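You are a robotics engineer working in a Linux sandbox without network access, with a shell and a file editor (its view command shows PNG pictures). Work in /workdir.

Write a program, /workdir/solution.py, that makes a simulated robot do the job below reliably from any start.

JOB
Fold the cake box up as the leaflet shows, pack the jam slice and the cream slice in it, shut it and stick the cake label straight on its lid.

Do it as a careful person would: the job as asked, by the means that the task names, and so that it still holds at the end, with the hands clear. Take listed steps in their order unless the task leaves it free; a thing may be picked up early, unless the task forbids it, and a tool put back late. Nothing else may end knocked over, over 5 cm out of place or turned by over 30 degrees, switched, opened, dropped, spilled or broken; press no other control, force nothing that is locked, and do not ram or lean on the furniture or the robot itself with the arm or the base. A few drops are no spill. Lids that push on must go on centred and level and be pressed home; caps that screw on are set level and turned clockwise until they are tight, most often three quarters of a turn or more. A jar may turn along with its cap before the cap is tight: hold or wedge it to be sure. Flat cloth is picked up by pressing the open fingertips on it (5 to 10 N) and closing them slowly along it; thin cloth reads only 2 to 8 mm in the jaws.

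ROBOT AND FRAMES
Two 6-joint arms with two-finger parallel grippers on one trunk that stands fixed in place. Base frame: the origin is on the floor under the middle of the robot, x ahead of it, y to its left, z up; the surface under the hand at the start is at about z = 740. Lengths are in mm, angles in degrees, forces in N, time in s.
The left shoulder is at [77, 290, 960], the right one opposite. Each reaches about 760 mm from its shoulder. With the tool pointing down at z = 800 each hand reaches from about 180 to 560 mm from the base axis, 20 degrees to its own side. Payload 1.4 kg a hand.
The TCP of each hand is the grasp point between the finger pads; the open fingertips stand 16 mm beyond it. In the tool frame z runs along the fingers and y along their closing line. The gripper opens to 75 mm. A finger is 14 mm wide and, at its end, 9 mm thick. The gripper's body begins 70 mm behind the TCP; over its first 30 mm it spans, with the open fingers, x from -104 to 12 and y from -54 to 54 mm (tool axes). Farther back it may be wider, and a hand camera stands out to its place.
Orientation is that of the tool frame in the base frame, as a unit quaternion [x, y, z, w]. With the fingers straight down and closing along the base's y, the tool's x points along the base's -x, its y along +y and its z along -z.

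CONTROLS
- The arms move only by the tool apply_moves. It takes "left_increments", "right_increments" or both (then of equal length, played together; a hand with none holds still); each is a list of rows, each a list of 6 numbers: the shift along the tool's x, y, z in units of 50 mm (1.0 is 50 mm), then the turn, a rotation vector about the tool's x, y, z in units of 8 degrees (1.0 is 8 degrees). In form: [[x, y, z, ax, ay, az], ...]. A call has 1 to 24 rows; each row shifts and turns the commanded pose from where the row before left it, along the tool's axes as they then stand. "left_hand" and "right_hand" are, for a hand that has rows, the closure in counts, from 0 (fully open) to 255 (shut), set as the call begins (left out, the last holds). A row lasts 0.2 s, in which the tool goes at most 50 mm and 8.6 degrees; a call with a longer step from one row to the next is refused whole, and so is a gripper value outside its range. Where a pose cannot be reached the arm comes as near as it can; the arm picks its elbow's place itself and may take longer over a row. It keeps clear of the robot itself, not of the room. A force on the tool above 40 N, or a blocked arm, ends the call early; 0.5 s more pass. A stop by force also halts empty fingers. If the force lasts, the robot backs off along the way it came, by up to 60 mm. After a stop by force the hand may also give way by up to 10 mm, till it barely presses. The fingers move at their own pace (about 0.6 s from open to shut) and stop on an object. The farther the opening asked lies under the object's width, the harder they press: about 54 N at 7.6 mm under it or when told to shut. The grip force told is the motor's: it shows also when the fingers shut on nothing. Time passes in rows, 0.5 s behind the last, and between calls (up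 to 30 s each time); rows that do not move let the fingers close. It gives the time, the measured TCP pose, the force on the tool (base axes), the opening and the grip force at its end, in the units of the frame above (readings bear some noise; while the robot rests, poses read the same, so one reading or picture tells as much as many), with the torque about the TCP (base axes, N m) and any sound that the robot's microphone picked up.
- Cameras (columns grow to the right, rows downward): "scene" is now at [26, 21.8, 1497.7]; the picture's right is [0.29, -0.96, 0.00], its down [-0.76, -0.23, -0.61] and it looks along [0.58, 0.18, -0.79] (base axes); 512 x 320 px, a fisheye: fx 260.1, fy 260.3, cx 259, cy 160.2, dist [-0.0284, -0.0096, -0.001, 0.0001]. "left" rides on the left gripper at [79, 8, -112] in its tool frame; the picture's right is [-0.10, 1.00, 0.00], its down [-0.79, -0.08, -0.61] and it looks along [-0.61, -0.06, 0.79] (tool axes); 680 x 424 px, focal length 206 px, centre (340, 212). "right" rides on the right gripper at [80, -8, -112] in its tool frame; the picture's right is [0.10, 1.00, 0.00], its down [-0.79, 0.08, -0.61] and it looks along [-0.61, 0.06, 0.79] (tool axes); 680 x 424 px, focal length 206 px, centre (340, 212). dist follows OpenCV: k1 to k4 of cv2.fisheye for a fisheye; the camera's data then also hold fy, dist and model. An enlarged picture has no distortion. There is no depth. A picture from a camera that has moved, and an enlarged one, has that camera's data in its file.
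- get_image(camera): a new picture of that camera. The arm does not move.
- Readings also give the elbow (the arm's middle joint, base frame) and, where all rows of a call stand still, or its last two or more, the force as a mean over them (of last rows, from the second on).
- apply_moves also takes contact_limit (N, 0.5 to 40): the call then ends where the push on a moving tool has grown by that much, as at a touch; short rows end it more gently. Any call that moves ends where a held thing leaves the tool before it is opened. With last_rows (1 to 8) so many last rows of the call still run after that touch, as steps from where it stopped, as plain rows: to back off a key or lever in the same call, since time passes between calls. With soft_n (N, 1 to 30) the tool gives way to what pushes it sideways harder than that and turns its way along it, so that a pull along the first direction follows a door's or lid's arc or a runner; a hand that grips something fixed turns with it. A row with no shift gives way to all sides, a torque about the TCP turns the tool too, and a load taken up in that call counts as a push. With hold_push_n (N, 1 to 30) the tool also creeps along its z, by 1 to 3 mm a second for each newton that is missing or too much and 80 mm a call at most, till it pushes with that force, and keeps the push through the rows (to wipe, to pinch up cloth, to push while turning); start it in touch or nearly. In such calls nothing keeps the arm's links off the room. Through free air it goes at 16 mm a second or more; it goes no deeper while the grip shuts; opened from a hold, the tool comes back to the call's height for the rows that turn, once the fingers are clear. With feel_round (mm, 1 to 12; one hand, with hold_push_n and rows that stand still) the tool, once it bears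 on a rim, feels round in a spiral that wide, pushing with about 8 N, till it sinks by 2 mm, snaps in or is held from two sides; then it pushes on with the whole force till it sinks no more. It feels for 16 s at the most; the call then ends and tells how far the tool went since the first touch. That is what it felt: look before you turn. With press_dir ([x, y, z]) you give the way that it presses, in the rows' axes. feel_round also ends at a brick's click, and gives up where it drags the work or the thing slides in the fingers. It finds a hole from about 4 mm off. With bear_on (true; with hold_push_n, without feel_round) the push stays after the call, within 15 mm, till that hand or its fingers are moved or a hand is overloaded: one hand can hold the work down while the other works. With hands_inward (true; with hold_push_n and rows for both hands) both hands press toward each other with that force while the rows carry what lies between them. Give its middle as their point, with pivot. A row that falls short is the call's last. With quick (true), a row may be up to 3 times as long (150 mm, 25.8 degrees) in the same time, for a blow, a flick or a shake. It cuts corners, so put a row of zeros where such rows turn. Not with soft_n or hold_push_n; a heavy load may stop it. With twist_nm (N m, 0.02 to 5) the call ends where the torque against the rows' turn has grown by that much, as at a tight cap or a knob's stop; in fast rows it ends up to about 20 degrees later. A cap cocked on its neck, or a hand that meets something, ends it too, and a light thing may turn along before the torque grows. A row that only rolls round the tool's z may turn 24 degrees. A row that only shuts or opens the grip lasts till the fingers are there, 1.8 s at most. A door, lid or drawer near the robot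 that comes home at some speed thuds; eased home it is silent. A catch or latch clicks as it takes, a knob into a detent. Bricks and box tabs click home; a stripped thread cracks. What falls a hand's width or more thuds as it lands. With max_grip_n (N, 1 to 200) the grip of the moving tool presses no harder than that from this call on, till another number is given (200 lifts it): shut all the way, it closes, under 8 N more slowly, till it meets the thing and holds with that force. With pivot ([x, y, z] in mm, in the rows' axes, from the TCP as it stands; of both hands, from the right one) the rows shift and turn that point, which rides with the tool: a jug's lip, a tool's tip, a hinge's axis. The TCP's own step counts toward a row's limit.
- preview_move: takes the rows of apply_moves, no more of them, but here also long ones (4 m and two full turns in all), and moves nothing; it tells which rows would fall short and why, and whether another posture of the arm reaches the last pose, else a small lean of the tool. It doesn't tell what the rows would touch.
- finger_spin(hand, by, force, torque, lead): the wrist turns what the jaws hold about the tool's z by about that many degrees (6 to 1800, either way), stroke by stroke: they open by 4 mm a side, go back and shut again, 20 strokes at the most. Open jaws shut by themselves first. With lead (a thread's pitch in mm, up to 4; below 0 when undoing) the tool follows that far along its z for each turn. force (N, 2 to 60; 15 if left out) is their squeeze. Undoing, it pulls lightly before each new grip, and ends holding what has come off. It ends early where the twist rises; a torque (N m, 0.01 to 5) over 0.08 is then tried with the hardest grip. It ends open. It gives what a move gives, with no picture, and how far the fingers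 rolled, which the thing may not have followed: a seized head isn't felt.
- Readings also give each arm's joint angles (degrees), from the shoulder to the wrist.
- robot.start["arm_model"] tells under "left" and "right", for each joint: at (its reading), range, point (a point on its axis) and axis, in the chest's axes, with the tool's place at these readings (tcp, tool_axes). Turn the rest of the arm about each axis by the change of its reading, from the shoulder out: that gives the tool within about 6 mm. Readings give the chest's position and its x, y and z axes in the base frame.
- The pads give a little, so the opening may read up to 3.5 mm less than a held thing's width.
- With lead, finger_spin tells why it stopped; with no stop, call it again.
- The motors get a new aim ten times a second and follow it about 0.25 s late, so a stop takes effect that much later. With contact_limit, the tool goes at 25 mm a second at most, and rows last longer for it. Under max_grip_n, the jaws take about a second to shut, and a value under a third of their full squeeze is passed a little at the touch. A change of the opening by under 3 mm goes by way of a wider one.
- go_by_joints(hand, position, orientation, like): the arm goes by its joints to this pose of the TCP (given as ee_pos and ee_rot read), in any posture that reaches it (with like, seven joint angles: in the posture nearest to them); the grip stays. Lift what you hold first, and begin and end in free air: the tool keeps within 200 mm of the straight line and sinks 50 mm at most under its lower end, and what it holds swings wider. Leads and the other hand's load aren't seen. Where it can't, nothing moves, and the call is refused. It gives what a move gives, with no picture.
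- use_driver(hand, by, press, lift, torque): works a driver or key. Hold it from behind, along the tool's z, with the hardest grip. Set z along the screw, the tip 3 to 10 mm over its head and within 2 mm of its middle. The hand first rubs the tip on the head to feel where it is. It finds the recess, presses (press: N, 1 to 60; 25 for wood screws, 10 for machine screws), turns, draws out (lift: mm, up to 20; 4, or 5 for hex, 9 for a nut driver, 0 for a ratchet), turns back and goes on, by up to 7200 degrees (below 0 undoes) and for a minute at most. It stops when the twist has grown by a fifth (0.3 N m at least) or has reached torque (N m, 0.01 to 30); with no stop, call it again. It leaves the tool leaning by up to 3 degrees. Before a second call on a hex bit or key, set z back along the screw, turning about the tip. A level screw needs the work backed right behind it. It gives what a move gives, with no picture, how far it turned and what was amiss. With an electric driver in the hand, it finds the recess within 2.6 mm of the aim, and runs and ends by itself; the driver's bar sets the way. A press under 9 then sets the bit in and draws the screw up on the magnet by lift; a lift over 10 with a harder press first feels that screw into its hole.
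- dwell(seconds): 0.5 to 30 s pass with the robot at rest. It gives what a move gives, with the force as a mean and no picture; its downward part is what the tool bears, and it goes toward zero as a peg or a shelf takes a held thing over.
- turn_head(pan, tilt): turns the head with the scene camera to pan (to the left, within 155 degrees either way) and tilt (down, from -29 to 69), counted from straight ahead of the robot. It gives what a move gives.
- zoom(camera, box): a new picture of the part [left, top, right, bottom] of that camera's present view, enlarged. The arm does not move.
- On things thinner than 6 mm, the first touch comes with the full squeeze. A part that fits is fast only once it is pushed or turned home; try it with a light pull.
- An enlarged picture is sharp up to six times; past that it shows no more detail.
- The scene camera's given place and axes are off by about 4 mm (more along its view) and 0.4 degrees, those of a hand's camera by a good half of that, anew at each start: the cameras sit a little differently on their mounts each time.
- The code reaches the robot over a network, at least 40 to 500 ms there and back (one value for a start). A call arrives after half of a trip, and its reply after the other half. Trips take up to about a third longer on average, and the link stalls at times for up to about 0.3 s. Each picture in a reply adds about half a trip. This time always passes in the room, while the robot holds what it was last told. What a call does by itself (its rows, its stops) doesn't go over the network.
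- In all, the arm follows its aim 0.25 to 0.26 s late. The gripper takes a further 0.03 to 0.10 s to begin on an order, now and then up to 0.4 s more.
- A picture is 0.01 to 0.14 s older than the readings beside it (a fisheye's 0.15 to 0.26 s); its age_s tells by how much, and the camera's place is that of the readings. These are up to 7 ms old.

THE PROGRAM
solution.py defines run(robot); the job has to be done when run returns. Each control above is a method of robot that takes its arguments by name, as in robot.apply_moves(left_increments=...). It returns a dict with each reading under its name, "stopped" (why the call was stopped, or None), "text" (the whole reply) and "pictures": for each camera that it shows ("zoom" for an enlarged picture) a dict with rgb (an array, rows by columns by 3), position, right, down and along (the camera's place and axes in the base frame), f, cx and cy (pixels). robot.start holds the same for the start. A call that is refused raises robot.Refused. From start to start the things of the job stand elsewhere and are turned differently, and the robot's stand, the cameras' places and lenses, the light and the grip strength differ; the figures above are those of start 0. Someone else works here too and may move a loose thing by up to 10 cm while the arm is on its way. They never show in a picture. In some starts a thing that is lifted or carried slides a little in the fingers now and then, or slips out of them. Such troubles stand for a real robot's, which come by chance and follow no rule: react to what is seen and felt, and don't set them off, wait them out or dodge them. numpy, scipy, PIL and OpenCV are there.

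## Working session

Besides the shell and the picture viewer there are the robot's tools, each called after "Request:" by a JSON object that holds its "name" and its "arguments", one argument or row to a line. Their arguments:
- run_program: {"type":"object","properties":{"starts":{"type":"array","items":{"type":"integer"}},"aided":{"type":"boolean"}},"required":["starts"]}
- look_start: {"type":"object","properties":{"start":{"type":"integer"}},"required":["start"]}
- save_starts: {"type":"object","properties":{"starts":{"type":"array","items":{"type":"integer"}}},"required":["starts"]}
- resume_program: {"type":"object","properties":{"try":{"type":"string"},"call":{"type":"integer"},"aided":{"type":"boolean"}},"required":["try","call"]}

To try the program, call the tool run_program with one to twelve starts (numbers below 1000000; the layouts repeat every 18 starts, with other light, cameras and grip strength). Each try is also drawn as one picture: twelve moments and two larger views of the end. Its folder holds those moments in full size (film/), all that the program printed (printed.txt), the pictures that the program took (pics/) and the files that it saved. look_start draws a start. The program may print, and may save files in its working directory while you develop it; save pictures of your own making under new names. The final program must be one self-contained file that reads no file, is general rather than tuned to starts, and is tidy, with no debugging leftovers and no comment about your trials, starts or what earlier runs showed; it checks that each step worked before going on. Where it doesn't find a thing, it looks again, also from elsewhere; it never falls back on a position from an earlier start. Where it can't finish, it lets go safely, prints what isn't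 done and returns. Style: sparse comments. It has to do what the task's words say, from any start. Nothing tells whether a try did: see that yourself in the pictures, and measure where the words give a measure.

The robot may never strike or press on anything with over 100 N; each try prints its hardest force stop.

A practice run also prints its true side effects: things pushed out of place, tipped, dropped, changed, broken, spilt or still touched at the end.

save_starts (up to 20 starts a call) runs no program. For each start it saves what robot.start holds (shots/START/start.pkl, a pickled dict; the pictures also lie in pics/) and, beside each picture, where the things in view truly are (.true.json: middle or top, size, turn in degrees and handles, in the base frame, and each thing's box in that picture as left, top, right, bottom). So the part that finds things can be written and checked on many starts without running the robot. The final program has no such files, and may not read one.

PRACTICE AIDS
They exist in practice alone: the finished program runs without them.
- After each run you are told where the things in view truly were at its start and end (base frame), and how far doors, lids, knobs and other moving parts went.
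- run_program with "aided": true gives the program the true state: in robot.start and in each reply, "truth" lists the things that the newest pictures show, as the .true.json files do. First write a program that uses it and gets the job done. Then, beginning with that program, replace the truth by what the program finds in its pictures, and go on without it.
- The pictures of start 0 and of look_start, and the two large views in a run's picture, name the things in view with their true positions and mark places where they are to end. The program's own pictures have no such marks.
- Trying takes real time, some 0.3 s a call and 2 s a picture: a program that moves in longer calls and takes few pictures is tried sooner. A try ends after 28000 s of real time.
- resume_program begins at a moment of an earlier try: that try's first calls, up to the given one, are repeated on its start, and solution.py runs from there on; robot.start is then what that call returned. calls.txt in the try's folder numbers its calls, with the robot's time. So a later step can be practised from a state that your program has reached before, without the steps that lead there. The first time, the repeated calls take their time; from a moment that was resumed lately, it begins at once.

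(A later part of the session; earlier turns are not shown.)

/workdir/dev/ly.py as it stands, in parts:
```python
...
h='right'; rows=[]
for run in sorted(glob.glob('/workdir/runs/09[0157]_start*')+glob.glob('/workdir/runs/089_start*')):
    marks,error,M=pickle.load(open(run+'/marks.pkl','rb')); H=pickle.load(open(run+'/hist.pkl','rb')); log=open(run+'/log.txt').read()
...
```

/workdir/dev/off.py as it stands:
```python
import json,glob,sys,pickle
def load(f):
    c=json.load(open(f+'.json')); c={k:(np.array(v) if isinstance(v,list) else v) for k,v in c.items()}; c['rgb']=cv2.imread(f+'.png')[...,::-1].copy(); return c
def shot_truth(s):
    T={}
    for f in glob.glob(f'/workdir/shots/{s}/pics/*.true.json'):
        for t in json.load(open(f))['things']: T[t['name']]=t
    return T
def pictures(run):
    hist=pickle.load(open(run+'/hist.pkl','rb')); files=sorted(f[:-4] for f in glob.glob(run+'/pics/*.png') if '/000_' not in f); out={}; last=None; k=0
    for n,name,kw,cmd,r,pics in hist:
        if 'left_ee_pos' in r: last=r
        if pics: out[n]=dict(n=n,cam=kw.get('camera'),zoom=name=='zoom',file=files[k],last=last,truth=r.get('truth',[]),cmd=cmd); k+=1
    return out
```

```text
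truly, parts that move: cake box right front ear turns from 90 (shut) to 0 (open) degrees: -0 at the start, -46.6 to 172 on the way, 89.3 at the end; cake box left front ear turns from 90 (shut) to 0 (open) degrees: -0 at the start, -46.6 to 172 on the way, 89.3 at the end; cake box front wall turns from 90 (shut) to 0 (open) degrees: -0 at the start, -0 to 155.8 on the way, 86.1 at the end; cake box right outer wall turns from 90 (shut) to 0 (open) degrees: -0 at the start, -0.3 to 90.3 on the way, 89.5 at the end; cake box right wall top turns from 90 (shut) to 0 (open) degrees: -0 at the start, -0 to 149.1 on the way, 94.5 at the end; cake box right inner wall turns from 90 (shut) to 0 (open) degrees: -0 at the start, -0.6 to 103.2 on the way, 84.7 at the end; cake box left outer wall turns from 90 (shut) to 0 (open) degrees: -0 at the start, -0.1 to 89.7 on the way, 89.4 at the end; cake box left wall top turns from 90 (shut) to 0 (open) degrees: -0 at the start, -0 to 137.1 on the way, 89.5 at the end
562; 997; ; pack@402: the cream slice is not in the fingers

start 214: the program ran to its end; ended at 961 s after 635 calls; force stops 0; side effects: none; picture: runs/098_start214/film.png
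truly, at the start (base frame, mm): cake box middle [403.0, 99.0, 741.0], turned -80.0 degrees; jam slice middle [377.0, 354.0, 753.0], turned 61.0 degrees; cake box inside top [407.0, 100.0, 742.0], turned -80.0 degrees; cream slice middle [541.0, 383.0, 753.0], turned 16.0 degrees; cake label middle [378.0, -337.0, 815.0], turned -83.0 degrees; cake box left front ear middle [316.0, 188.0, 741.0], turned to -0.0 degrees (shut 90.0, open 0.0); cake box left inner wall middle [373.0, 264.0, 741.0], turned to -0.0 degrees (shut 90.0, open 0.0); cake box left wall top middle [378.0, 237.0, 741.0], turned to -0.0 degrees (shut 90.0, open 0.0); cake box left outer wall middle [383.0, 209.0, 741.0], turned to -0.0 degrees (shut 90.0, open 0.0); cake box right front ear middle [353.0, -15.0, 741.0], turned to -0.0 degrees (shut 90.0, open 0.0); cake box left back ear middle [454.0, 213.0, 741.0], turned to 0.0 degrees (shut 90.0, open 0.0); cake box front wall middle [333.0, 86.0, 741.0], turned to 0.0 degrees (shut 90.0, open 0.0); cake box right outer wall middle [423.0, -11.0, 741.0], turned to -0.0 degrees (shut 90.0, open 0.0); cake box right wall top middle [428.0, -39.0, 741.0], turned to -0.0 degrees (shut 90.0, open 0.0); cake box right inner wall middle [433.0, -66.0, 741.0], turned to -0.0 degrees (shut 90.0, open 0.0); cake box back wall middle [474.0, 112.0, 741.0], turned to -0.0 degrees (shut 90.0, open 0.0)
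truly, at the end (base frame, mm): cake box middle [385.0, -40.0, 741.0], turned -92.0 degrees; cream slice middle [381.0, -10.0, 755.0], turned -2.0 degrees; cake label middle [387.0, -63.0, 792.0], turned -92.0 degrees; label feeder middle [426.0, -331.0, 777.0], turned -83.0 degrees; cake box right wall top middle [383.0, -124.0, 793.0], turned to 91.3 degrees (shut 90.0, open 0.0); cake box right outer wall middle [383.0, -127.0, 767.0], turned to 89.4 degrees (shut 90.0, open 0.0); cake box right inner wall middle [383.0, -121.0, 768.0], turned to 87.9 degrees (shut 90.0, open 0.0); cake box right lid wing middle [387.0, -115.0, 772.0], turned to 100.3 degrees (shut 90.0, open 0.0); cake box left wall top middle [388.0, 43.0, 793.0], turned to 94.3 degrees (shut 90.0, open 0.0); cake box lid middle [390.0, -41.0, 791.0], turned to 96.1 degrees (shut 90.0, open 0.0); cake box front wall middle [339.0, -39.0, 767.0], turned to 89.4 degrees (shut 90.0, open 0.0); cake box tuck flap middle [343.0, -39.0, 766.0], turned to 82.8 degrees (shut 90.0, open 0.0); cake box left outer wall middle [388.0, 46.0, 767.0], turned to 89.5 degrees (shut 90.0, open 0.0); cake box left inner wall middle [388.0, 40.0, 767.0], turned to 84.8 degrees (shut 90.0, open 0.0); cake box left lid wing middle [392.0, 34.0, 772.0], turned to 97.9 degrees (shut 90.0, open 0.0); cake box back wall middle [433.0, -42.0, 767.0], turned to 86.5 degrees (shut 90.0, open 0.0)
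truly, parts that move: cake box left front ear turns from 90 (shut) to 0 (open) degrees: -0 at the start, -45.7 to 172 on the way, 89.4 at the end; cake box left inner wall turns from 90 (shut) to 0 (open) degrees: -0 at the start, -0 to 104.8 on the way, 84.8 at the end; cake box left wall top turns from 90 (shut) to 0 (open) degrees: -0 at the start, -0 to 140.8 on the way, 94.3 at the end; cake box left outer wall turns from 90 (shut) to 0 (open) degrees: -0 at the start, -0.1 to 90.5 on the way, 89.5 at the end; cake box right front ear turns from 90 (shut) to 0 (open) degrees: -0 at the start, -45.7 to 172 on the way, 89.4 at the end; cake box left back ear turns from 90 (shut) to 0 (open) degrees: 0 at the start, -37.3 to 172 on the way, 89.3 at the end; cake box front wall turns from 90 (shut) to 0 (open) degrees: 0 at the start, 0 to 155.2 on the way, 89.4 at the end; cake box right outer wall turns from 90 (shut) to 0 (open) degrees: -0 at the start, -0.1 to 90.3 on the way, 89.4 at the end
635; 960; ; shut_lid@495: the tuck flap has missed the box

start 216: the program ran to its end; ended at 994 s after 634 calls; force stops 0; side effects: none; picture: runs/098_start216/film.png
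truly, at the start (base frame, mm): cake box middle [426.0, -38.0, 741.0], turned -120.0 degrees; jam slice middle [343.0, 174.0, 753.0], turned -146.0 degrees; cake box inside top [430.0, -40.0, 742.0], turned -120.0 degrees; cream slice middle [386.0, 272.0, 753.0], turned -6.0 degrees; cake label middle [473.0, -425.0, 815.0], turned -106.0 degrees; cake box right front ear middle [314.0, -93.0, 741.0], turned to -0.0 degrees (shut 90.0, open 0.0); cake box right outer wall middle [371.0, -135.0, 741.0], turned to -0.0 degrees (shut 90.0, open 0.0); cake box right wall top middle [357.0, -160.0, 741.0], turned to -0.0 degrees (shut 90.0, open 0.0); cake box right inner wall middle [343.0, -184.0, 741.0], turned to -0.0 degrees (shut 90.0, open 0.0); cake box left front ear middle [416.0, 86.0, 741.0], turned to -0.0 degrees (shut 90.0, open 0.0); cake box front wall middle [364.0, -2.0, 741.0], turned to 0.0 degrees (shut 90.0, open 0.0); cake box right back ear middle [436.0, -162.0, 741.0], turned to 0.0 degrees (shut 90.0, open 0.0); cake box left outer wall middle [481.0, 60.0, 741.0], turned to -0.0 degrees (shut 90.0, open 0.0); cake box back wall middle [489.0, -73.0, 741.0], turned to -0.0 degrees (shut 90.0, open 0.0); cake box left wall top middle [495.0, 84.0, 741.0], turned to -0.0 degrees (shut 90.0, open 0.0); cake box left inner wall middle [509.0, 108.0, 741.0], turned to -0.0 degrees (shut 90.0, open 0.0)
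truly, at the end (base frame, mm): cake box middle [353.0, -32.0, 741.0], turned -94.0 degrees; cream slice middle [356.0, 0.0, 755.0], turned -2.0 degrees; cake label middle [348.0, -57.0, 792.0], turned -94.0 degrees; cake box right wall top middle [347.0, -116.0, 793.0], turned to 88.5 degrees (shut 90.0, open 0.0); cake box right outer wall middle [347.0, -118.0, 767.0], turned to 89.5 degrees (shut 90.0, open 0.0); cake box right inner wall middle [347.0, -113.0, 768.0], turned to 90.7 degrees (shut 90.0, open 0.0); cake box right lid wing middle [352.0, -107.0, 772.0], turned to 98.5 degrees (shut 90.0, open 0.0); cake box left wall top middle [358.0, 51.0, 793.0], turned to 93.2 degrees (shut 90.0, open 0.0); cake box left outer wall middle [358.0, 54.0, 767.0], turned to 89.5 degrees (shut 90.0, open 0.0); cake box left inner wall middle [358.0, 48.0, 767.0], turned to 86.0 degrees (shut 90.0, open 0.0); cake box lid middle [357.0, -33.0, 791.0], turned to 96.7 degrees (shut 90.0, open 0.0); cake box left lid wing middle [362.0, 42.0, 772.0], turned to 98.3 degrees (shut 90.0, open 0.0); cake box front wall middle [307.0, -29.0, 767.0], turned to 91.5 degrees (shut 90.0, open 0.0); cake box tuck flap middle [311.0, -29.0, 766.0], turned to 82.3 degrees (shut 90.0, open 0.0); label feeder middle [519.0, -438.0, 777.0], turned -106.0 degrees; cake box back wall middle [400.0, -36.0, 767.0], turned to 86.0 degrees (shut 90.0, open 0.0)
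truly, parts that move: cake box right front ear turns from 90 (shut) to 0 (open) degrees: -0 at the start, -48.8 to 172 on the way, 89.4 at the end; cake box right outer wall turns from 90 (shut) to 0 (open) degrees: -0 at the start, -0.9 to 90.2 on the way, 89.5 at the end; cake box right wall top turns from 90 (shut) to 0 (open) degrees: -0 at the start, -0 to 152.3 on the way, 88.5 at the end; cake box right inner wall turns from 90 (shut) to 0 (open) degrees: -0 at the start, -3.5 to 112.3 on the way, 90.7 at the end; cake box left front ear turns from 90 (shut) to 0 (open) degrees: -0 at the start, -48.8 to 172 on the way, 89.4 at the end; cake box front wall turns from 90 (shut) to 0 (open) degrees: 0 at the start, 0 to 156.4 on the way, 91.5 at the end; cake box right back ear turns from 90 (shut) to 0 (open) degrees: 0 at the start, -20.3 to 172 on the way, 89.3 at the end; cake box left outer wall turns from 90 (shut) to 0 (open) degrees: -0 at the start, -0.2 to 89.7 on the way, 89.5 at the end
634; 993; ; shut_lid@500: the tuck flap has missed the box

start 217: the program ran to its end; ended at 1179 s after 658 calls; force stops 0; side effects: none; picture: runs/098_start217/film.png
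truly, at the start (base frame, mm): cake box middle [476.0, -134.0, 741.0], turned -90.0 degrees; jam slice middle [411.0, 244.0, 753.0], turned 110.0 degrees; cake box inside top [480.0, -134.0, 742.0], turned -90.0 degrees; cream slice middle [523.0, 289.0, 753.0], turned -120.0 degrees; cake label middle [497.0, -486.0, 815.0], turned -68.0 degrees; cake box right front ear middle [406.0, -237.0, 741.0], turned to -0.0 degrees (shut 90.0, open 0.0); cake box front wall middle [404.0, -134.0, 741.0], turned to 0.0 degrees (shut 90.0, open 0.0); cake box right outer wall middle [477.0, -246.0, 741.0], turned to -0.0 degrees (shut 90.0, open 0.0); cake box right wall top middle [477.0, -274.0, 741.0], turned to -0.0 degrees (shut 90.0, open 0.0); cake box right inner wall middle [477.0, -302.0, 741.0], turned to -0.0 degrees (shut 90.0, open 0.0); cake box left front ear middle [405.0, -31.0, 741.0], turned to -0.0 degrees (shut 90.0, open 0.0); cake box right back ear middle [547.0, -236.0, 741.0], turned to 0.0 degrees (shut 90.0, open 0.0); cake box back wall middle [548.0, -133.0, 741.0], turned to -0.0 degrees (shut 90.0, open 0.0); cake box left outer wall middle [475.0, -22.0, 741.0], turned to -0.0 degrees (shut 90.0, open 0.0); cake box left wall top middle [475.0, 6.0, 741.0], turned to -0.0 degrees (shut 90.0, open 0.0); cake box left inner wall middle [474.0, 34.0, 741.0], turned to -0.0 degrees (shut 90.0, open 0.0)
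truly, at the end (base frame, mm): cake box middle [374.0, -32.0, 741.0], turned -95.0 degrees; cream slice middle [373.0, -1.0, 755.0], turned 179.0 degrees; cake label middle [373.0, -57.0, 792.0], turned -95.0 degrees; cake box right wall top middle [366.0, -116.0, 793.0], turned to 90.1 degrees (shut 90.0, open 0.0); cake box right outer wall middle [366.0, -118.0, 767.0], turned to 89.4 degrees (shut 90.0, open 0.0); cake box right inner wall middle [366.0, -113.0, 768.0], turned to 89.1 degrees (shut 90.0, open 0.0); cake box right lid wing middle [371.0, -107.0, 772.0], turned to 98.5 degrees (shut 90.0, open 0.0); cake box left wall top middle [381.0, 51.0, 793.0], turned to 89.5 degrees (shut 90.0, open 0.0); cake box left outer wall middle [382.0, 53.0, 767.0], turned to 89.4 degrees (shut 90.0, open 0.0); cake box left inner wall middle [381.0, 48.0, 768.0], turned to 89.7 degrees (shut 90.0, open 0.0); cake box lid middle [378.0, -33.0, 791.0], turned to 95.9 degrees (shut 90.0, open 0.0); cake box left lid wing middle [384.0, 41.0, 772.0], turned to 100.0 degrees (shut 90.0, open 0.0); cake box front wall middle [328.0, -28.0, 767.0], turned to 89.7 degrees (shut 90.0, open 0.0); cake box tuck flap middle [332.0, -28.0, 766.0], turned to 83.1 degrees (shut 90.0, open 0.0); cake box back wall middle [421.0, -37.0, 767.0], turned to 86.7 degrees (shut 90.0, open 0.0); label feeder middle [541.0, -467.0, 777.0], turned -68.0 degrees
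truly, parts that move: cake box right front ear turns from 90 (shut) to 0 (open) degrees: -0 at the start, -40.9 to 172 on the way, 89.4 at the end; cake box front wall turns from 90 (shut) to 0 (open) degrees: 0 at the start, 0 to 154.1 on the way, 89.7 at the end; cake box right outer wall turns from 90 (shut) to 0 (open) degrees: -0 at the start, -0.3 to 90.3 on the way, 89.4 at the end; cake box right wall top turns from 90 (shut) to 0 (open) degrees: -0 at the start, -0 to 147.2 on the way, 90.1 at the end; cake box right inner wall turns from 90 (shut) to 0 (open) degrees: -0 at the start, -0 to 107.8 on the way, 89.1 at the end; cake box left front ear turns from 90 (shut) to 0 (open) degrees: -0 at the start, -40.9 to 172 on the way, 89.4 at the end; cake box right back ear turns from 90 (shut) to 0 (open) degrees: 0 at the start, -29 to 171.9 on the way, 89.3 at the end; cake box back wall turns from 90 (shut) to 0 (open) degrees: -0 at the start, -0.1 to 154.6 on the way, 86.7 at the end
658; 1178; ; shut_lid@489: the tuck flap has missed the box; lay_label@600: the label is not in the fingers

start 222: the program ran to its end; ended at 991 s after 641 calls; force stops 0; side effects: none; picture: runs/098_start222/film.png
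truly, at the start (base frame, mm): cake box middle [459.0, -125.0, 741.0], turned -57.0 degrees; jam slice middle [643.0, 74.0, 755.0], turned -158.0 degrees; cake box inside top [462.0, -123.0, 742.0], turned -57.0 degrees; cream slice middle [425.0, 264.0, 753.0], turned 128.0 degrees; cake label middle [480.0, -500.0, 815.0], turned -75.0 degrees; cake box front wall middle [399.0, -164.0, 741.0], turned to -0.0 degrees (shut 90.0, open 0.0); cake box left inner wall middle [368.0, 16.0, 741.0], turned to 0.0 degrees (shut 90.0, open 0.0); cake box left front ear middle [344.0, -76.0, 741.0], turned to -0.0 degrees (shut 90.0, open 0.0); cake box left wall top middle [383.0, -7.0, 741.0], turned to 0.0 degrees (shut 90.0, open 0.0); cake box right front ear middle [456.0, -250.0, 741.0], turned to -0.0 degrees (shut 90.0, open 0.0); cake box left outer wall middle [398.0, -31.0, 741.0], turned to 0.0 degrees (shut 90.0, open 0.0); cake box left back ear middle [462.0, 0.0, 741.0], turned to 0.0 degrees (shut 90.0, open 0.0); cake box right outer wall middle [520.0, -219.0, 741.0], turned to -0.0 degrees (shut 90.0, open 0.0); cake box right wall top middle [535.0, -243.0, 741.0], turned to -0.0 degrees (shut 90.0, open 0.0); cake box back wall middle [520.0, -86.0, 741.0], turned to -0.0 degrees (shut 90.0, open 0.0); cake box left lid wing middle [528.0, 34.0, 741.0], turned to 0.0 degrees (shut 90.0, open 0.0)
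truly, at the end (base frame, mm): cake box middle [384.0, -42.0, 741.0], turned -95.0 degrees; jam slice middle [379.0, -68.0, 755.0], turned 178.0 degrees; cream slice middle [386.0, -8.0, 755.0], turned 177.0 degrees; cake label middle [376.0, -61.0, 792.0], turned -95.0 degrees; cake box right wall top middle [377.0, -125.0, 793.0], turned to 89.4 degrees (shut 90.0, open 0.0); cake box right front ear middle [349.0, -122.0, 766.0], turned to 89.4 degrees (shut 90.0, open 0.0); cake box right outer wall middle [376.0, -127.0, 767.0], turned to 89.4 degrees (shut 90.0, open 0.0); cake box right inner wall middle [377.0, -122.0, 768.0], turned to 89.8 degrees (shut 90.0, open 0.0); cake box right lid wing middle [380.0, -116.0, 772.0], turned to 100.3 degrees (shut 90.0, open 0.0); cake box right back ear middle [404.0, -127.0, 766.0], turned to 89.4 degrees (shut 90.0, open 0.0); cake box lid middle [387.0, -42.0, 791.0], turned to 94.0 degrees (shut 90.0, open 0.0); cake box left wall top middle [392.0, 42.0, 793.0], turned to 91.3 degrees (shut 90.0, open 0.0); cake box front wall middle [337.0, -37.0, 767.0], turned to 86.1 degrees (shut 90.0, open 0.0); cake box left front ear middle [364.0, 44.0, 766.0], turned to 89.3 degrees (shut 90.0, open 0.0); cake box tuck flap middle [341.0, -38.0, 766.0], turned to 85.2 degrees (shut 90.0, open 0.0); cake box left outer wall middle [392.0, 44.0, 767.0], turned to 89.4 degrees (shut 90.0, open 0.0)
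truly, parts that move: cake box front wall turns from 90 (shut) to 0 (open) degrees: -0 at the start, -0 to 156.8 on the way, 86.1 at the end; cake box left inner wall turns from 90 (shut) to 0 (open) degrees: 0 at the start, -1.8 to 105.6 on the way, 87.9 at the end; cake box left front ear turns from 90 (shut) to 0 (open) degrees: -0 at the start, -50.8 to 172 on the way, 89.3 at the end; cake box left wall top turns from 90 (shut) to 0 (open) degrees: 0 at the start, 0 to 145.4 on the way, 91.3 at the end; cake box right front ear turns from 90 (shut) to 0 (open) degrees: -0 at the start, -50.8 to 172 on the way, 89.4 at the end; cake box left outer wall turns from 90 (shut) to 0 (open) degrees: 0 at the start, -0.4 to 89.8 on the way, 89.4 at the end; cake box left back ear turns from 90 (shut) to 0 (open) degrees: 0 at the start, -33.9 to 172 on the way, 89.4 at the end; cake box right outer wall turns from 90 (shut) to 0 (open) degrees: -0 at the start, -0.1 to 90.5 on the way, 89.4 at the end
641; 990; ; shut_lid@500: the tuck flap has missed the box

start 206: the program ran to its end; ended at 847 s after 543 calls; force stops 0; side effects: none; picture: runs/098_start206/film.png
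truly, at the start (base frame, mm): cake box middle [346.0, -60.0, 741.0], turned -92.0 degrees; jam slice middle [418.0, 227.0, 753.0], turned 145.0 degrees; cake box inside top [350.0, -60.0, 742.0], turned -92.0 degrees; cream slice middle [318.0, 160.0, 755.0], turned 158.0 degrees; cake label middle [471.0, -385.0, 815.0], turned -67.0 degrees; cake box right front ear middle [272.0, -160.0, 741.0], turned to -0.0 degrees (shut 90.0, open 0.0); cake box right outer wall middle [341.0, -172.0, 741.0], turned to -0.0 degrees (shut 90.0, open 0.0); cake box right wall top middle [340.0, -200.0, 741.0], turned to -0.0 degrees (shut 90.0, open 0.0); cake box right inner wall middle [339.0, -227.0, 741.0], turned to -0.0 degrees (shut 90.0, open 0.0); cake box left front ear middle [279.0, 46.0, 741.0], turned to -0.0 degrees (shut 90.0, open 0.0); cake box front wall middle [274.0, -57.0, 741.0], turned to -0.0 degrees (shut 90.0, open 0.0); cake box left outer wall middle [350.0, 52.0, 741.0], turned to -0.0 degrees (shut 90.0, open 0.0); cake box right back ear middle [412.0, -165.0, 741.0], turned to 0.0 degrees (shut 90.0, open 0.0); cake box left wall top middle [351.0, 81.0, 741.0], turned to -0.0 degrees (shut 90.0, open 0.0); cake box left inner wall middle [352.0, 108.0, 741.0], turned to -0.0 degrees (shut 90.0, open 0.0); cake box back wall middle [418.0, -62.0, 741.0], turned to -0.0 degrees (shut 90.0, open 0.0)
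truly, at the end (base frame, mm): cake box middle [350.0, -22.0, 741.0], turned -89.0 degrees; cream slice middle [345.0, 10.0, 755.0], turned -178.0 degrees; cake label middle [347.0, -44.0, 792.0], turned -89.0 degrees; cake box right wall top middle [351.0, -105.0, 793.0], turned to 89.8 degrees (shut 90.0, open 0.0); cake box right front ear middle [323.0, -106.0, 766.0], turned to 89.3 degrees (shut 90.0, open 0.0); cake box right outer wall middle [351.0, -108.0, 767.0], turned to 89.4 degrees (shut 90.0, open 0.0); cake box right inner wall middle [351.0, -103.0, 768.0], turned to 89.4 degrees (shut 90.0, open 0.0); cake box right lid wing middle [354.0, -96.0, 772.0], turned to 100.2 degrees (shut 90.0, open 0.0); cake box left wall top middle [349.0, 62.0, 793.0], turned to 90.7 degrees (shut 90.0, open 0.0); label feeder middle [516.0, -366.0, 777.0], turned -67.0 degrees; cake box left front ear middle [321.0, 62.0, 766.0], turned to 89.3 degrees (shut 90.0, open 0.0); cake box left outer wall middle [349.0, 64.0, 767.0], turned to 89.4 degrees (shut 90.0, open 0.0); cake box left inner wall middle [349.0, 59.0, 768.0], turned to 88.5 degrees (shut 90.0, open 0.0); cake box left lid wing middle [352.0, 54.0, 772.0], turned to 95.3 degrees (shut 90.0, open 0.0); cake box left back ear middle [376.0, 62.0, 766.0], turned to 89.3 degrees (shut 90.0, open 0.0); cake box lid middle [353.0, -22.0, 791.0], turned to 94.9 degrees (shut 90.0, open 0.0)
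truly, parts that move: cake box right front ear turns from 90 (shut) to 0 (open) degrees: -0 at the start, -50.3 to 172 on the way, 89.3 at the end; cake box right outer wall turns from 90 (shut) to 0 (open) degrees: -0 at the start, -0.6 to 90.5 on the way, 89.4 at the end; cake box right wall top turns from 90 (shut) to 0 (open) degrees: -0 at the start, -0 to 151 on the way, 89.8 at the end; cake box right inner wall turns from 90 (shut) to 0 (open) degrees: -0 at the start, -0 to 113.5 on the way, 89.4 at the end; cake box left front ear turns from 90 (shut) to 0 (open) degrees: -0 at the start, -50.3 to 172 on the way, 89.3 at the end; cake box front wall turns from 90 (shut) to 0 (open) degrees: -0 at the start, -0 to 156.7 on the way, 86.5 at the end; cake box left outer wall turns from 90 (shut) to 0 (open) degrees: -0 at the start, -0.1 to 89.8 on the way, 89.4 at the end; cake box right back ear turns from 90 (shut) to 0 (open) degrees: 0 at the start, -19 to 172 on the way, 89.3 at the end
543; 846;

start 33: the program ran to its end; ended at 882 s after 546 calls; force stops 0; side effects: none; picture: runs/098_start33/film.png
truly, at the start (base frame, mm): cake box middle [453.0, -2.0, 741.0], turned -122.0 degrees; jam slice middle [392.0, 184.0, 753.0], turned -40.0 degrees; cake box inside top [457.0, -4.0, 742.0], turned -122.0 degrees; cream slice middle [605.0, 166.0, 755.0], turned -84.0 degrees; cake label middle [537.0, -475.0, 815.0], turned -76.0 degrees; cake box right inner wall middle [364.0, -144.0, 741.0], turned to -0.0 degrees (shut 90.0, open 0.0); cake box right wall top middle [379.0, -121.0, 741.0], turned to -0.0 degrees (shut 90.0, open 0.0); cake box front wall middle [393.0, 36.0, 741.0], turned to -0.0 degrees (shut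 90.0, open 0.0); cake box right outer wall middle [394.0, -97.0, 741.0], turned to -0.0 degrees (shut 90.0, open 0.0); cake box left front ear middle [449.0, 123.0, 741.0], turned to -0.0 degrees (shut 90.0, open 0.0); cake box right back ear middle [458.0, -126.0, 741.0], turned to 0.0 degrees (shut 90.0, open 0.0); cake box right front ear middle [339.0, -52.0, 741.0], turned to -0.0 degrees (shut 90.0, open 0.0); cake box right lid wing middle [524.0, -160.0, 741.0], turned to 0.0 degrees (shut 90.0, open 0.0); cake box left outer wall middle [513.0, 93.0, 741.0], turned to -0.0 degrees (shut 90.0, open 0.0); cake box left wall top middle [528.0, 117.0, 741.0], turned to -0.0 degrees (shut 90.0, open 0.0); cake box left inner wall middle [543.0, 140.0, 741.0], turned to -0.0 degrees (shut 90.0, open 0.0)
truly, at the end (base frame, mm): cake box middle [390.0, -22.0, 741.0], turned -89.0 degrees; cream slice middle [389.0, 7.0, 755.0], turned 0.0 degrees; cake label middle [392.0, -46.0, 792.0], turned -89.0 degrees; cake box right wall top middle [391.0, -106.0, 793.0], turned to 92.3 degrees (shut 90.0, open 0.0); cake box right front ear middle [364.0, -106.0, 766.0], turned to 89.3 degrees (shut 90.0, open 0.0); cake box right outer wall middle [392.0, -108.0, 767.0], turned to 89.4 degrees (shut 90.0, open 0.0); cake box right inner wall middle [391.0, -103.0, 768.0], turned to 86.9 degrees (shut 90.0, open 0.0); cake box right lid wing middle [394.0, -97.0, 772.0], turned to 99.3 degrees (shut 90.0, open 0.0); cake box left wall top middle [389.0, 61.0, 793.0], turned to 92.9 degrees (shut 90.0, open 0.0); cake box left front ear middle [362.0, 61.0, 766.0], turned to 89.3 degrees (shut 90.0, open 0.0); cake box left outer wall middle [389.0, 64.0, 767.0], turned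 to 89.5 degrees (shut 90.0, open 0.0); cake box left inner wall middle [389.0, 59.0, 767.0], turned to 86.3 degrees (shut 90.0, open 0.0); cake box left lid wing middle [392.0, 54.0, 772.0], turned to 95.0 degrees (shut 90.0, open 0.0); cake box front wall middle [343.0, -23.0, 767.0], turned to 86.8 degrees (shut 90.0, open 0.0); cake box lid middle [393.0, -22.0, 791.0], turned to 94.6 degrees (shut 90.0, open 0.0); cake box tuck flap middle [348.0, -23.0, 766.0], turned to 84.5 degrees (shut 90.0, open 0.0)
truly, parts that move: cake box right inner wall turns from 90 (shut) to 0 (open) degrees: -0 at the start, -0 to 102.1 on the way, 86.9 at the end; cake box right wall top turns from 90 (shut) to 0 (open) degrees: -0 at the start, -0 to 148.2 on the way, 92.3 at the end; cake box front wall turns from 90 (shut) to 0 (open) degrees: -0 at the start, -0 to 154.6 on the way, 86.8 at the end; cake box right outer wall turns from 90 (shut) to 0 (open) degrees: -0 at the start, -0.2 to 89.6 on the way, 89.4 at the end; cake box left front ear turns from 90 (shut) to 0 (open) degrees: -0 at the start, -43 to 172 on the way, 89.3 at the end; cake box right back ear turns from 90 (shut) to 0 (open) degrees: 0 at the start, -13.1 to 172 on the way, 89.3 at the end; cake box right front ear turns from 90 (shut) to 0 (open) degrees: -0 at the start, -43 to 172 on the way, 89.3 at the end; cake box right lid wing turns from 90 (shut) to 0 (open) degrees: 0 at the start, 0 to 172 on the way, 99.3 at the end
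546; 881;

start 113: the program ran to its end; ended at 791 s after 504 calls; force stops 0; side effects: none; picture: runs/098_start113/film.png
truly, at the start (base frame, mm): cake box middle [320.0, -40.0, 741.0], turned -117.0 degrees; jam slice middle [238.0, 159.0, 753.0], turned -88.0 degrees; cake box inside top [323.0, -42.0, 742.0], turned -117.0 degrees; cream slice middle [375.0, 386.0, 753.0], turned 69.0 degrees; cake label middle [353.0, -340.0, 815.0], turned -98.0 degrees; cake box left front ear middle [305.0, 84.0, 741.0], turned to -0.0 degrees (shut 90.0, open 0.0); cake box left wall top middle [384.0, 85.0, 741.0], turned to -0.0 degrees (shut 90.0, open 0.0); cake box left outer wall middle [371.0, 60.0, 741.0], turned to -0.0 degrees (shut 90.0, open 0.0); cake box left inner wall middle [397.0, 109.0, 741.0], turned to -0.0 degrees (shut 90.0, open 0.0); cake box right back ear middle [335.0, -164.0, 741.0], turned to 0.0 degrees (shut 90.0, open 0.0); cake box right outer wall middle [269.0, -139.0, 741.0], turned to -0.0 degrees (shut 90.0, open 0.0); cake box right wall top middle [256.0, -165.0, 741.0], turned to -0.0 degrees (shut 90.0, open 0.0); cake box right inner wall middle [243.0, -189.0, 741.0], turned to -0.0 degrees (shut 90.0, open 0.0); cake box front wall middle [256.0, -7.0, 741.0], turned to 0.0 degrees (shut 90.0, open 0.0); cake box right lid wing middle [403.0, -192.0, 741.0], turned to 0.0 degrees (shut 90.0, open 0.0); cake box back wall middle [384.0, -73.0, 741.0], turned to -0.0 degrees (shut 90.0, open 0.0)
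truly, at the end (base frame, mm): cake box middle [334.0, -69.0, 741.0], turned -84.0 degrees; cream slice middle [328.0, -38.0, 755.0], turned 9.0 degrees; cake label middle [353.0, -340.0, 815.0], turned -98.0 degrees; label feeder middle [401.0, -347.0, 777.0], turned -98.0 degrees; cake box right wall top middle [344.0, -153.0, 793.0], turned to 90.1 degrees (shut 90.0, open 0.0); cake box right front ear middle [315.0, -156.0, 767.0], turned to 89.3 degrees (shut 90.0, open 0.0); cake box right outer wall middle [344.0, -155.0, 767.0], turned to 89.4 degrees (shut 90.0, open 0.0); cake box right inner wall middle [344.0, -150.0, 768.0], turned to 89.1 degrees (shut 90.0, open 0.0); cake box right lid wing middle [350.0, -142.0, 772.0], turned to 99.9 degrees (shut 90.0, open 0.0); cake box right back ear middle [373.0, -149.0, 767.0], turned to 89.3 degrees (shut 90.0, open 0.0); cake box lid middle [342.0, -69.0, 791.0], turned to 99.4 degrees (shut 90.0, open 0.0); cake box front wall middle [286.0, -75.0, 766.0], turned to 83.3 degrees (shut 90.0, open 0.0); cake box tuck flap middle [294.0, -74.0, 766.0], turned to 79.0 degrees (shut 90.0, open 0.0); cake box back wall middle [383.0, -64.0, 767.0], turned to 83.2 degrees (shut 90.0, open 0.0); cake box left wall top middle [325.0, 14.0, 793.0], turned to 93.0 degrees (shut 90.0, open 0.0); cake box left outer wall middle [325.0, 16.0, 767.0], turned to 89.4 degrees (shut 90.0, open 0.0)
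truly, parts that move: cake box left front ear turns from 90 (shut) to 0 (open) degrees: -0 at the start, -42.2 to 172 on the way, 89.3 at the end; cake box left wall top turns from 90 (shut) to 0 (open) degrees: -0 at the start, -0 to 139.4 on the way, 93 at the end; cake box left outer wall turns from 90 (shut) to 0 (open) degrees: -0 at the start, -0 to 90.2 on the way, 89.4 at the end; cake box left inner wall turns from 90 (shut) to 0 (open) degrees: -0 at the start, -0 to 104.7 on the way, 86.2 at the end; cake box right back ear turns from 90 (shut) to 0 (open) degrees: 0 at the start, -32.1 to 172 on the way, 89.3 at the end; cake box right outer wall turns from 90 (shut) to 0 (open) degrees: -0 at the start, -1.1 to 90.3 on the way, 89.4 at the end; cake box right wall top turns from 90 (shut) to 0 (open) degrees: -0 at the start, -0 to 147.8 on the way, 90.1 at the end; cake box right inner wall turns from 90 (shut) to 0 (open) degrees: -0 at the start, -0.5 to 108.9 on the way, 89.1 at the end
504; 791; ; shut_lid@482: a move was cut short; shut_lid@492: a move was cut short; shut_lid@500: a move was cut short; Not done: shutting the box, sticking the label on (a move was cut short)

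start 106: the program ran to its end; ended at 827 s after 534 calls; force stops 0; side effects: none; picture: runs/098_start106/film.png
truly, at the start (base frame, mm): cake box middle [403.0, 99.0, 741.0], turned -80.0 degrees; jam slice middle [377.0, 354.0, 753.0], turned 61.0 degrees; cake box inside top [407.0, 100.0, 742.0], turned -80.0 degrees; cream slice middle [541.0, 383.0, 753.0], turned 16.0 degrees; cake label middle [378.0, -337.0, 815.0], turned -83.0 degrees; cake box right front ear middle [353.0, -15.0, 741.0], turned to -0.0 degrees (shut 90.0, open 0.0); cake box front wall middle [333.0, 86.0, 741.0], turned to 0.0 degrees (shut 90.0, open 0.0); cake box right outer wall middle [423.0, -11.0, 741.0], turned to -0.0 degrees (shut 90.0, open 0.0); cake box right wall top middle [428.0, -39.0, 741.0], turned to -0.0 degrees (shut 90.0, open 0.0); cake box right inner wall middle [433.0, -66.0, 741.0], turned to -0.0 degrees (shut 90.0, open 0.0); cake box left inner wall middle [373.0, 264.0, 741.0], turned to -0.0 degrees (shut 90.0, open 0.0); cake box left front ear middle [316.0, 188.0, 741.0], turned to -0.0 degrees (shut 90.0, open 0.0); cake box left wall top middle [378.0, 237.0, 741.0], turned to -0.0 degrees (shut 90.0, open 0.0); cake box left outer wall middle [383.0, 209.0, 741.0], turned to -0.0 degrees (shut 90.0, open 0.0); cake box right back ear middle [491.0, 10.0, 741.0], turned to 0.0 degrees (shut 90.0, open 0.0); cake box left back ear middle [454.0, 213.0, 741.0], turned to 0.0 degrees (shut 90.0, open 0.0)
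truly, at the end (base frame, mm): cream slice middle [388.0, 34.0, 755.0], turned -2.0 degrees; cake label middle [388.0, -19.0, 792.0], turned -88.0 degrees; label feeder middle [426.0, -331.0, 777.0], turned -83.0 degrees; cake box left wall top middle [382.0, 87.0, 793.0], turned to 91.0 degrees (shut 90.0, open 0.0); cake box right wall top middle [388.0, -81.0, 793.0], turned to 91.7 degrees (shut 90.0, open 0.0); cake box left outer wall middle [382.0, 89.0, 767.0], turned to 89.5 degrees (shut 90.0, open 0.0); cake box left inner wall middle [382.0, 84.0, 768.0], turned to 88.2 degrees (shut 90.0, open 0.0); cake box right outer wall middle [389.0, -83.0, 767.0], turned to 89.5 degrees (shut 90.0, open 0.0); cake box left lid wing middle [384.0, 78.0, 772.0], turned to 97.5 degrees (shut 90.0, open 0.0); cake box right inner wall middle [388.0, -78.0, 768.0], turned to 87.5 degrees (shut 90.0, open 0.0); cake box right lid wing middle [390.0, -71.0, 772.0], turned to 100.2 degrees (shut 90.0, open 0.0); cake box lid middle [387.0, 3.0, 791.0], turned to 93.1 degrees (shut 90.0, open 0.0); cake box front wall middle [340.0, 1.0, 767.0], turned to 91.1 degrees (shut 90.0, open 0.0); cake box tuck flap middle [342.0, 1.0, 766.0], turned to 86.2 degrees (shut 90.0, open 0.0); cake box back wall middle [431.0, 5.0, 767.0], turned to 89.5 degrees (shut 90.0, open 0.0)
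truly, parts that move: cake box right front ear turns from 90 (shut) to 0 (open) degrees: -0 at the start, -44.4 to 172 on the way, 89.4 at the end; cake box front wall turns from 90 (shut) to 0 (open) degrees: 0 at the start, 0 to 155 on the way, 91.1 at the end; cake box right outer wall turns from 90 (shut) to 0 (open) degrees: -0 at the start, -0.3 to 89.8 on the way, 89.5 at the end; cake box right wall top turns from 90 (shut) to 0 (open) degrees: -0 at the start, -0 to 148.1 on the way, 91.7 at the end; cake box right inner wall turns from 90 (shut) to 0 (open) degrees: -0 at the start, -0.2 to 106.3 on the way, 87.5 at the end; cake box left inner wall turns from 90 (shut) to 0 (open) degrees: -0 at the start, -0 to 90.4 on the way, 88.2 at the end; cake box left front ear turns from 90 (shut) to 0 (open) degrees: -0 at the start, -44.4 to 172 on the way, 89.4 at the end; cake box left wall top turns from 90 (shut) to 0 (open) degrees: -0 at the start, -0 to 146 on the way, 91 at the end
534; 826;

start 51: the program ran to its end; ended at 879 s after 593 calls; force stops 0; side effects: none; picture: runs/098_start51/film.png
truly, at the start (base frame, mm): cake box middle [453.0, -2.0, 741.0], turned -122.0 degrees; jam slice middle [392.0, 184.0, 753.0], turned -40.0 degrees; cake box inside top [457.0, -4.0, 742.0], turned -122.0 degrees; cream slice middle [605.0, 166.0, 755.0], turned -84.0 degrees; cake label middle [537.0, -475.0, 815.0], turned -76.0 degrees; cake box right inner wall middle [364.0, -144.0, 741.0], turned to -0.0 degrees (shut 90.0, open 0.0); cake box right wall top middle [379.0, -121.0, 741.0], turned to -0.0 degrees (shut 90.0, open 0.0); cake box right front ear middle [339.0, -52.0, 741.0], turned to -0.0 degrees (shut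 90.0, open 0.0); cake box right outer wall middle [394.0, -97.0, 741.0], turned to -0.0 degrees (shut 90.0, open 0.0); cake box right back ear middle [458.0, -126.0, 741.0], turned to 0.0 degrees (shut 90.0, open 0.0); cake box front wall middle [393.0, 36.0, 741.0], turned to -0.0 degrees (shut 90.0, open 0.0); cake box left front ear middle [449.0, 123.0, 741.0], turned to -0.0 degrees (shut 90.0, open 0.0); cake box right lid wing middle [524.0, -160.0, 741.0], turned to 0.0 degrees (shut 90.0, open 0.0); cake box back wall middle [515.0, -40.0, 741.0], turned to 0.0 degrees (shut 90.0, open 0.0); cake box left outer wall middle [513.0, 93.0, 741.0], turned to -0.0 degrees (shut 90.0, open 0.0); cake box left wall top middle [528.0, 117.0, 741.0], turned to -0.0 degrees (shut 90.0, open 0.0)
truly, at the end (base frame, mm): cake box middle [383.0, -24.0, 741.0], turned -91.0 degrees; cream slice middle [380.0, 6.0, 755.0], turned 1.0 degrees; cake label middle [382.0, -47.0, 792.0], turned -91.0 degrees; cake box right wall top middle [382.0, -108.0, 793.0], turned to 89.3 degrees (shut 90.0, open 0.0); cake box right front ear middle [354.0, -107.0, 766.0], turned to 89.3 degrees (shut 90.0, open 0.0); cake box right outer wall middle [382.0, -110.0, 767.0], turned to 89.4 degrees (shut 90.0, open 0.0); cake box right inner wall middle [382.0, -105.0, 768.0], turned to 89.9 degrees (shut 90.0, open 0.0); cake box right lid wing middle [387.0, -99.0, 772.0], turned to 99.5 degrees (shut 90.0, open 0.0); cake box left wall top middle [385.0, 60.0, 793.0], turned to 91.4 degrees (shut 90.0, open 0.0); cake box left front ear middle [357.0, 60.0, 766.0], turned to 89.3 degrees (shut 90.0, open 0.0); cake box left outer wall middle [385.0, 62.0, 767.0], turned to 89.4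 degrees (shut 90.0, open 0.0); cake box left inner wall middle [384.0, 57.0, 768.0], turned to 87.8 degrees (shut 90.0, open 0.0); cake box left lid wing middle [390.0, 51.0, 772.0], turned to 95.1 degrees (shut 90.0, open 0.0); cake box left back ear middle [413.0, 59.0, 767.0], turned to 89.3 degrees (shut 90.0, open 0.0); cake box lid middle [389.0, -24.0, 791.0], turned to 97.3 degrees (shut 90.0, open 0.0); cake box front wall middle [336.0, -24.0, 767.0], turned to 87.2 degrees (shut 90.0, open 0.0)
truly, parts that move: cake box right inner wall turns from 90 (shut) to 0 (open) degrees: -0 at the start, -0 to 104.5 on the way, 89.9 at the end; cake box right wall top turns from 90 (shut) to 0 (open) degrees: -0 at the start, -0 to 147.1 on the way, 89.3 at the end; cake box right front ear turns from 90 (shut) to 0 (open) degrees: -0 at the start, -41.4 to 172 on the way, 89.3 at the end; cake box right outer wall turns from 90 (shut) to 0 (open) degrees: -0 at the start, -0.6 to 89.7 on the way, 89.4 at the end; cake box right back ear turns from 90 (shut) to 0 (open) degrees: 0 at the start, -11 to 172 on the way, 89.3 at the end; cake box front wall turns from 90 (shut) to 0 (open) degrees: -0 at the start, -0 to 154.3 on the way, 87.2 at the end; cake box left front ear turns from 90 (shut) to 0 (open) degrees: -0 at the start, -41.4 to 172 on the way, 89.3 at the end; cake box right lid wing turns from 90 (shut) to 0 (open) degrees: 0 at the start, 0 to 172 on the way, 99.5 at the end
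593; 878; ; lay_label@515: the label is not in the fingers; lay_label@541: the label is not in the fingers
```

```bash
cd /workdir; for s in 213 51 33 217; do echo "-- $s"; sed -n '/== lay_label/,$p' runs/098_start$s/log.txt | grep -E "sunk|held|veer|close|UPSET" | cut -c1-90 | tr '\n' ';'; echo; done; sed -n '/== wing_in right/,$p' runs/098_start113/log.txt | cut -c1-200; sed -i 's#runs/09\[0157\]_start\*#runs/098_start*#; s#+glob.glob(./workdir/runs/089_start\*.)##' dev/ly.py; python3 dev/ly.py
```

```text
-- 213
  close cake label 0.82 [2.6 0.3 0. ] 0.6;  sunk 5.0;  sunk 10.4 38.1;  veer 3.1;  held -9.0 1.32;515 UPSET lay_label the label is not in the fingers;  close cake label 0.81 [2.9 1.9 0. ] 1.3;  sunk 1.6;  [532] ['stopped in row 9 (right hand): the held thing left the tool; the commanded pose ;  sunk 9.3 37.9;  veer 3.1;  held -10.0 1.29;536 UPSET lay_label the label is not in the fingers;  close cake label 0.81 [3.6 1.2 0. ] 1.5;  sunk 4.1;  [555] ['stopped in row 2 (right hand): the held thing left the tool; the commanded pose ;  sunk 6.6 38.5;  sunk 9.9 38.5;  veer 2.2;  held -1.0 1.16;560 UPSET lay_label the label is not in the fingers;
-- 51
  close cake label 0.81 [3.6 1.3 0. ] 1.1;  sunk 2.7;  [510] ['stopped in row 7 (right hand): the held thing left the tool; the commanded pose ;  sunk 5.3 38.7;  sunk 8.9 38.7;  veer 3.1;  held -13.0 1.27;515 UPSET lay_label the label is not in the fingers;  close cake label 0.79 [3.4 1.  0. ] 1.5;  sunk 8.0;  [537] ['stopped in row 9 (right hand): the held thing left the tool; the commanded pose ;  sunk 10.6 38.2;  veer 1.8;  held -17.0 1.3;541 UPSET lay_label the label is not in the fingers;  close cake label 0.79 [3.2 0.5 0. ] 1.2;  sunk 5.3;  sunk 9.3 38.7;  veer 0.6;  held 23.0 1.08;  held 24.0 1.04;
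-- 33
  close cake label 0.82 [0.7 1.2 0. ] 1.2;  sunk 4.5;  sunk 5.7 43.4;  sunk 6.0 43.4;  sunk 6.6 43.4;  sunk 9.3 42.5;  veer -0.2;  [511] ['stopped in row 2 (right hand): the held thing left the tool; the commanded pose ;  held 26.0 1.11;  held 27.0 1.08;
-- 217
  close cake label 0.82 [1.2 0.3 0. ] 0.7;  sunk 3.2;  [596] ['stopped in row 9 (right hand): the held thing left the tool; the commanded pose ;  sunk 9.1 39.0;  veer 3.1;  held -4.0 1.23;600 UPSET lay_label the label is not in the fingers;  close cake label 0.82 [1.4 0.2 0. ] 0.8;  sunk 4.2;  sunk 7.6 42.6;  sunk 8.0 42.6;  sunk 8.1 42.6;  sunk 8.4 42.6;  veer 2.5;  [623] ['stopped in row 2 (right hand): the held thing left the tool; the commanded pose ;  held 19.0 1.07;  held 19.0 1.05;
== wing_in right
397 LOOK q0.88 [-0.6 -0. ] 0.7  tf46-5 rlw100+9
== shut_lid
399 LOOK q0.88 [-0.8  0.3] 0.8  tf46-5
402 STRAY 0
408 671 held fw=89 bw=83 | 354 -10 -85.0  [-40 -42  31] [ 0  0 -5]
409 LOOK q0.83 [0.2 0.1] -0.1  tf46-5 llw100+4
414 679 [-1.  4.] fw=89 bw=83 l=-63 tf=44 llw=100? rlw=100 | 354 -10 -85.0  [ 37 164 128] [ 4 -7 -1]
416 681 [-0.  2.] fw=89 bw=83 l=-63 tf=57 llw=100? rlw=100 | 354 -10 -85.0  [ 39 148 130] [ 1 -3 -1]
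420 686 [10.  5.] fw=89 bw=83 l=-40 tf=53 llw=100 rlw=100 | 354 -10 -85.0  [ 37 116 158] [-3  6  1]
422 688 [6. 8.] fw=89 bw=83 l=-24 tf=66 llw=100 rlw=100 | 354 -10 -86.0  [ 39  79 161] [ 0 -1  0]
426 692 [13.  5.] fw=89 bw=83 l=-8 tf=75 llw=100 rlw=100 | 354 -10 -86.0  [ 37  58 152] [-2  5  0]
430 696 [6. 5.] fw=89 bw=83 l=-0 tf=96 llw=100 rlw=100 | 354 -10 -86.0  [ 37  42 143] [ 3 -5 -3]
434 699 [ 7. -3.] fw=89 bw=83 l=8 tf=90 llw=100 rlw=100 | 354 -10 -86.0  [ 37  37 142] [-3  6 -3]
438 703 [3. 4.] fw=89 bw=83 l=16 tf=112 llw=100 rlw=100 | 354 -10 -86.0  [ 36  26 134] [-3  6  0]
444 714 backstop fw=87? bw=83 l=18 tf=106 llw=100 rlw=100 | 354 -10 -85.0  [ 7 50 32] [ 1 -3  1]
448 717 [7. 5.] fw=87? bw=83 l=24 tf=100 llw=100 rlw=100 | 354 -11 -85.0  [ 41   9 130] [-3  5 -1]
451 719 [-0.  7.] fw=87? bw=83 l=29 tf=109 llw=100 rlw=100 | 354 -11 -85.0  [ 41  -5 116] [ 3 -6 -3]
453 721 [-4.  5.] fw=87? bw=83 l=41 tf=110 llw=100 rlw=100 | 354 -11 -85.0  [ 42 -16 102] [ 0 -2 -1]
455 723 [-5.  3.] fw=87 bw=83 l=53 tf=108 llw=100 rlw=100 | 354 -11 -85.0  [ 43 -26  87] [ 0 -1  0]
458 726 [-7. -2.] fw=87 bw=84 l=62 tf=107 llw=100 rlw=100 | 354 -11 -85.0  [ 43 -31  74] [-2 -1 -3]
462 730 [-15.  -8.] fw=87 bw=84 l=71 tf=108 llw=100 rlw=100 | 353 -10 -85.0  [ 39 -33  61] [-3  0 -2]
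467 734 [5. 3.] fw=84 bw=84 l=81 tf=91 llw=100? rlw=100 | 346 -11 -86.0  [38 -8 69] [-4  5 -1]
470 737 [6. 6.] fw=83 bw=84 l=77 tf=90 llw=100? rlw=100 | 335 -13 -85.0  [40 -8 71] [-1  3  1]
473 740 [2. 1.] fw=83 bw=84 l=85 tf=88 llw=100? rlw=100 | 335 -13 -85.0  [39 -8 62] [-2  2 -3]
474 741 [1. 1.] fw=83 bw=84 l=99 tf=79 llw=100? rlw=100 | 335 -13 -85.0  [40 -9 53] [-3  4 -3]
475 742 home fw=83 bw=84 l=99 tf=79 llw=100? rlw=100 | 335 -13 -85.0  [ 39 -10  52] [-3  4 -5]
476 745 shut fw=83? bw=84 l=99 tf=79? llw=100 rlw=100 | 335 -13 -85.0  [ 40  -9 120] [-5  5  4]
479 LOOK q0.95 [-0.2 -0.3] 0.6  tf79-5 rlw100-12 llw100-13
  [482] ["right hand out of reach, approached as far as the arm can: row 6 (row 6: the arm would meet the robot's body; short by 6.0 mm and 1.0 degrees)"]
482 UPSET shut_lid a move was cut short
  [485] ["right hand out of reach, approached as far as the arm can: row 1 (row 1: the arm would meet the robot's body; short by 19.0 mm and 0.0 degrees)"]
== shut_lid
489 LOOK q0.94 [-0.3  0.1] 0.0  tf79-4 rlw100-12 llw100-12
  [492] ["right hand out of reach, approached as far as the arm can: row 7 (row 7: the arm would meet the robot's body; short by 10.0 mm and 2.0 degrees)"]
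492 UPSET shut_lid a move was cut short
  [495] ["right hand out of reach, approached as far as the arm can: row 1 (row 1: the arm would meet the robot's body; short by 18.0 mm and 0.0 degrees)"]
== shut_lid
497 LOOK q0.94 [-0.3  0.1] 0.5  tf79-5 rlw100-12 llw100-13
  [500] ["right hand out of reach, approached as far as the arm can: row 7 (row 7: the arm would meet the robot's body; short by 6.0 mm and 1.0 degrees)"]
500 UPSET shut_lid a move was cut short
  [503] ["right hand out of reach, approached as far as the arm can: row 1 (row 1: the arm would meet the robot's body; short by 18.0 mm and 0.0 degrees)"]
Not done: shutting the box, sticking the label on (a move was cut short)
098_start106 500 [-0.4 -0.2  9.5] [-0.9 -0.2  9.6] [-0.7 -0.7 15.6] -20
098_start122 528 [ 3.4 -1.7 13.2] [ 3.5 -1.7 11.3] [ 1.6  1.7 14.9] -20
098_start206 509 [-1.5 -0.6  9.5] [-2.  -0.8  9.9] [-1.1 -0.  14.9] -18
098_start213 511 [2.9 1.5 8.5] [2.9 1.8 9.9] [ 2.3  4.1 15.3] 3
098_start213 531 [2.9 1.4 9.3] [1.5 1.1 6.6] [ 4.9  6.8 12.9] -1
098_start213 554 [2.4 0.9 9.2] [2.4 1.3 9. ] [4.2 6.  8.1] -8
098_start214 598 [0.  0.1 8.8] [ 1.5 -0.8 10.5] [ 0.5 -0.7 13.1] -19
098_start216 599 [-1.3  0.8  8.8] [-0.   0.4 12.2] [-0.4  0.3 13.3] -17
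098_start217 595 [-0.2  0.2  8.6] [-0.4 -0.3  8.2] [ 2.   2.8 13.7] -3
098_start217 618 [1.5 1.8 8.7] [1.2 2.5 9.2] [ 2.4  3.5 12.6] -17
098_start221 520 [1.3 0.6 8.5] [0.4 0.9 8.7] [-0.5  1.2 15.7] -16
098_start222 604 [-2.8 -1.   9.2] [-3. -1. 10.] [-2.9  0.1 12.7] -26
098_start33 506 [2.9 1.6 9.4] [3.  1.5 9.4] [ 2.7  1.  10.6] -20
098_start51 509 [4.4 2.5 8.8] [3.2 1.7 7.6] [ 6.5  3.  12. ] -4
098_start51 536 [ 3.3  4.3 13.4] [ 3.2  3.4 12.9] [ 2.8  3.3 14. ] -8
098_start51 559 [0.4 0.6 8.6] [-0.2  1.2 10.3] [ 0.4  1.  14.3] -19
12 [[ 0.8  0.6  9.7]
 [ 0.8  0.6 10.2]
 [ 0.8  1.4 13.3]] [[1.9 1.5 1.6]
 [2.  1.4 1.2]
 [1.9 1.9 2.1]] [[ 3.4  4.3 13.4]
 [ 3.5  3.4 12.9]
 [ 4.2  6.  15.7]]
```

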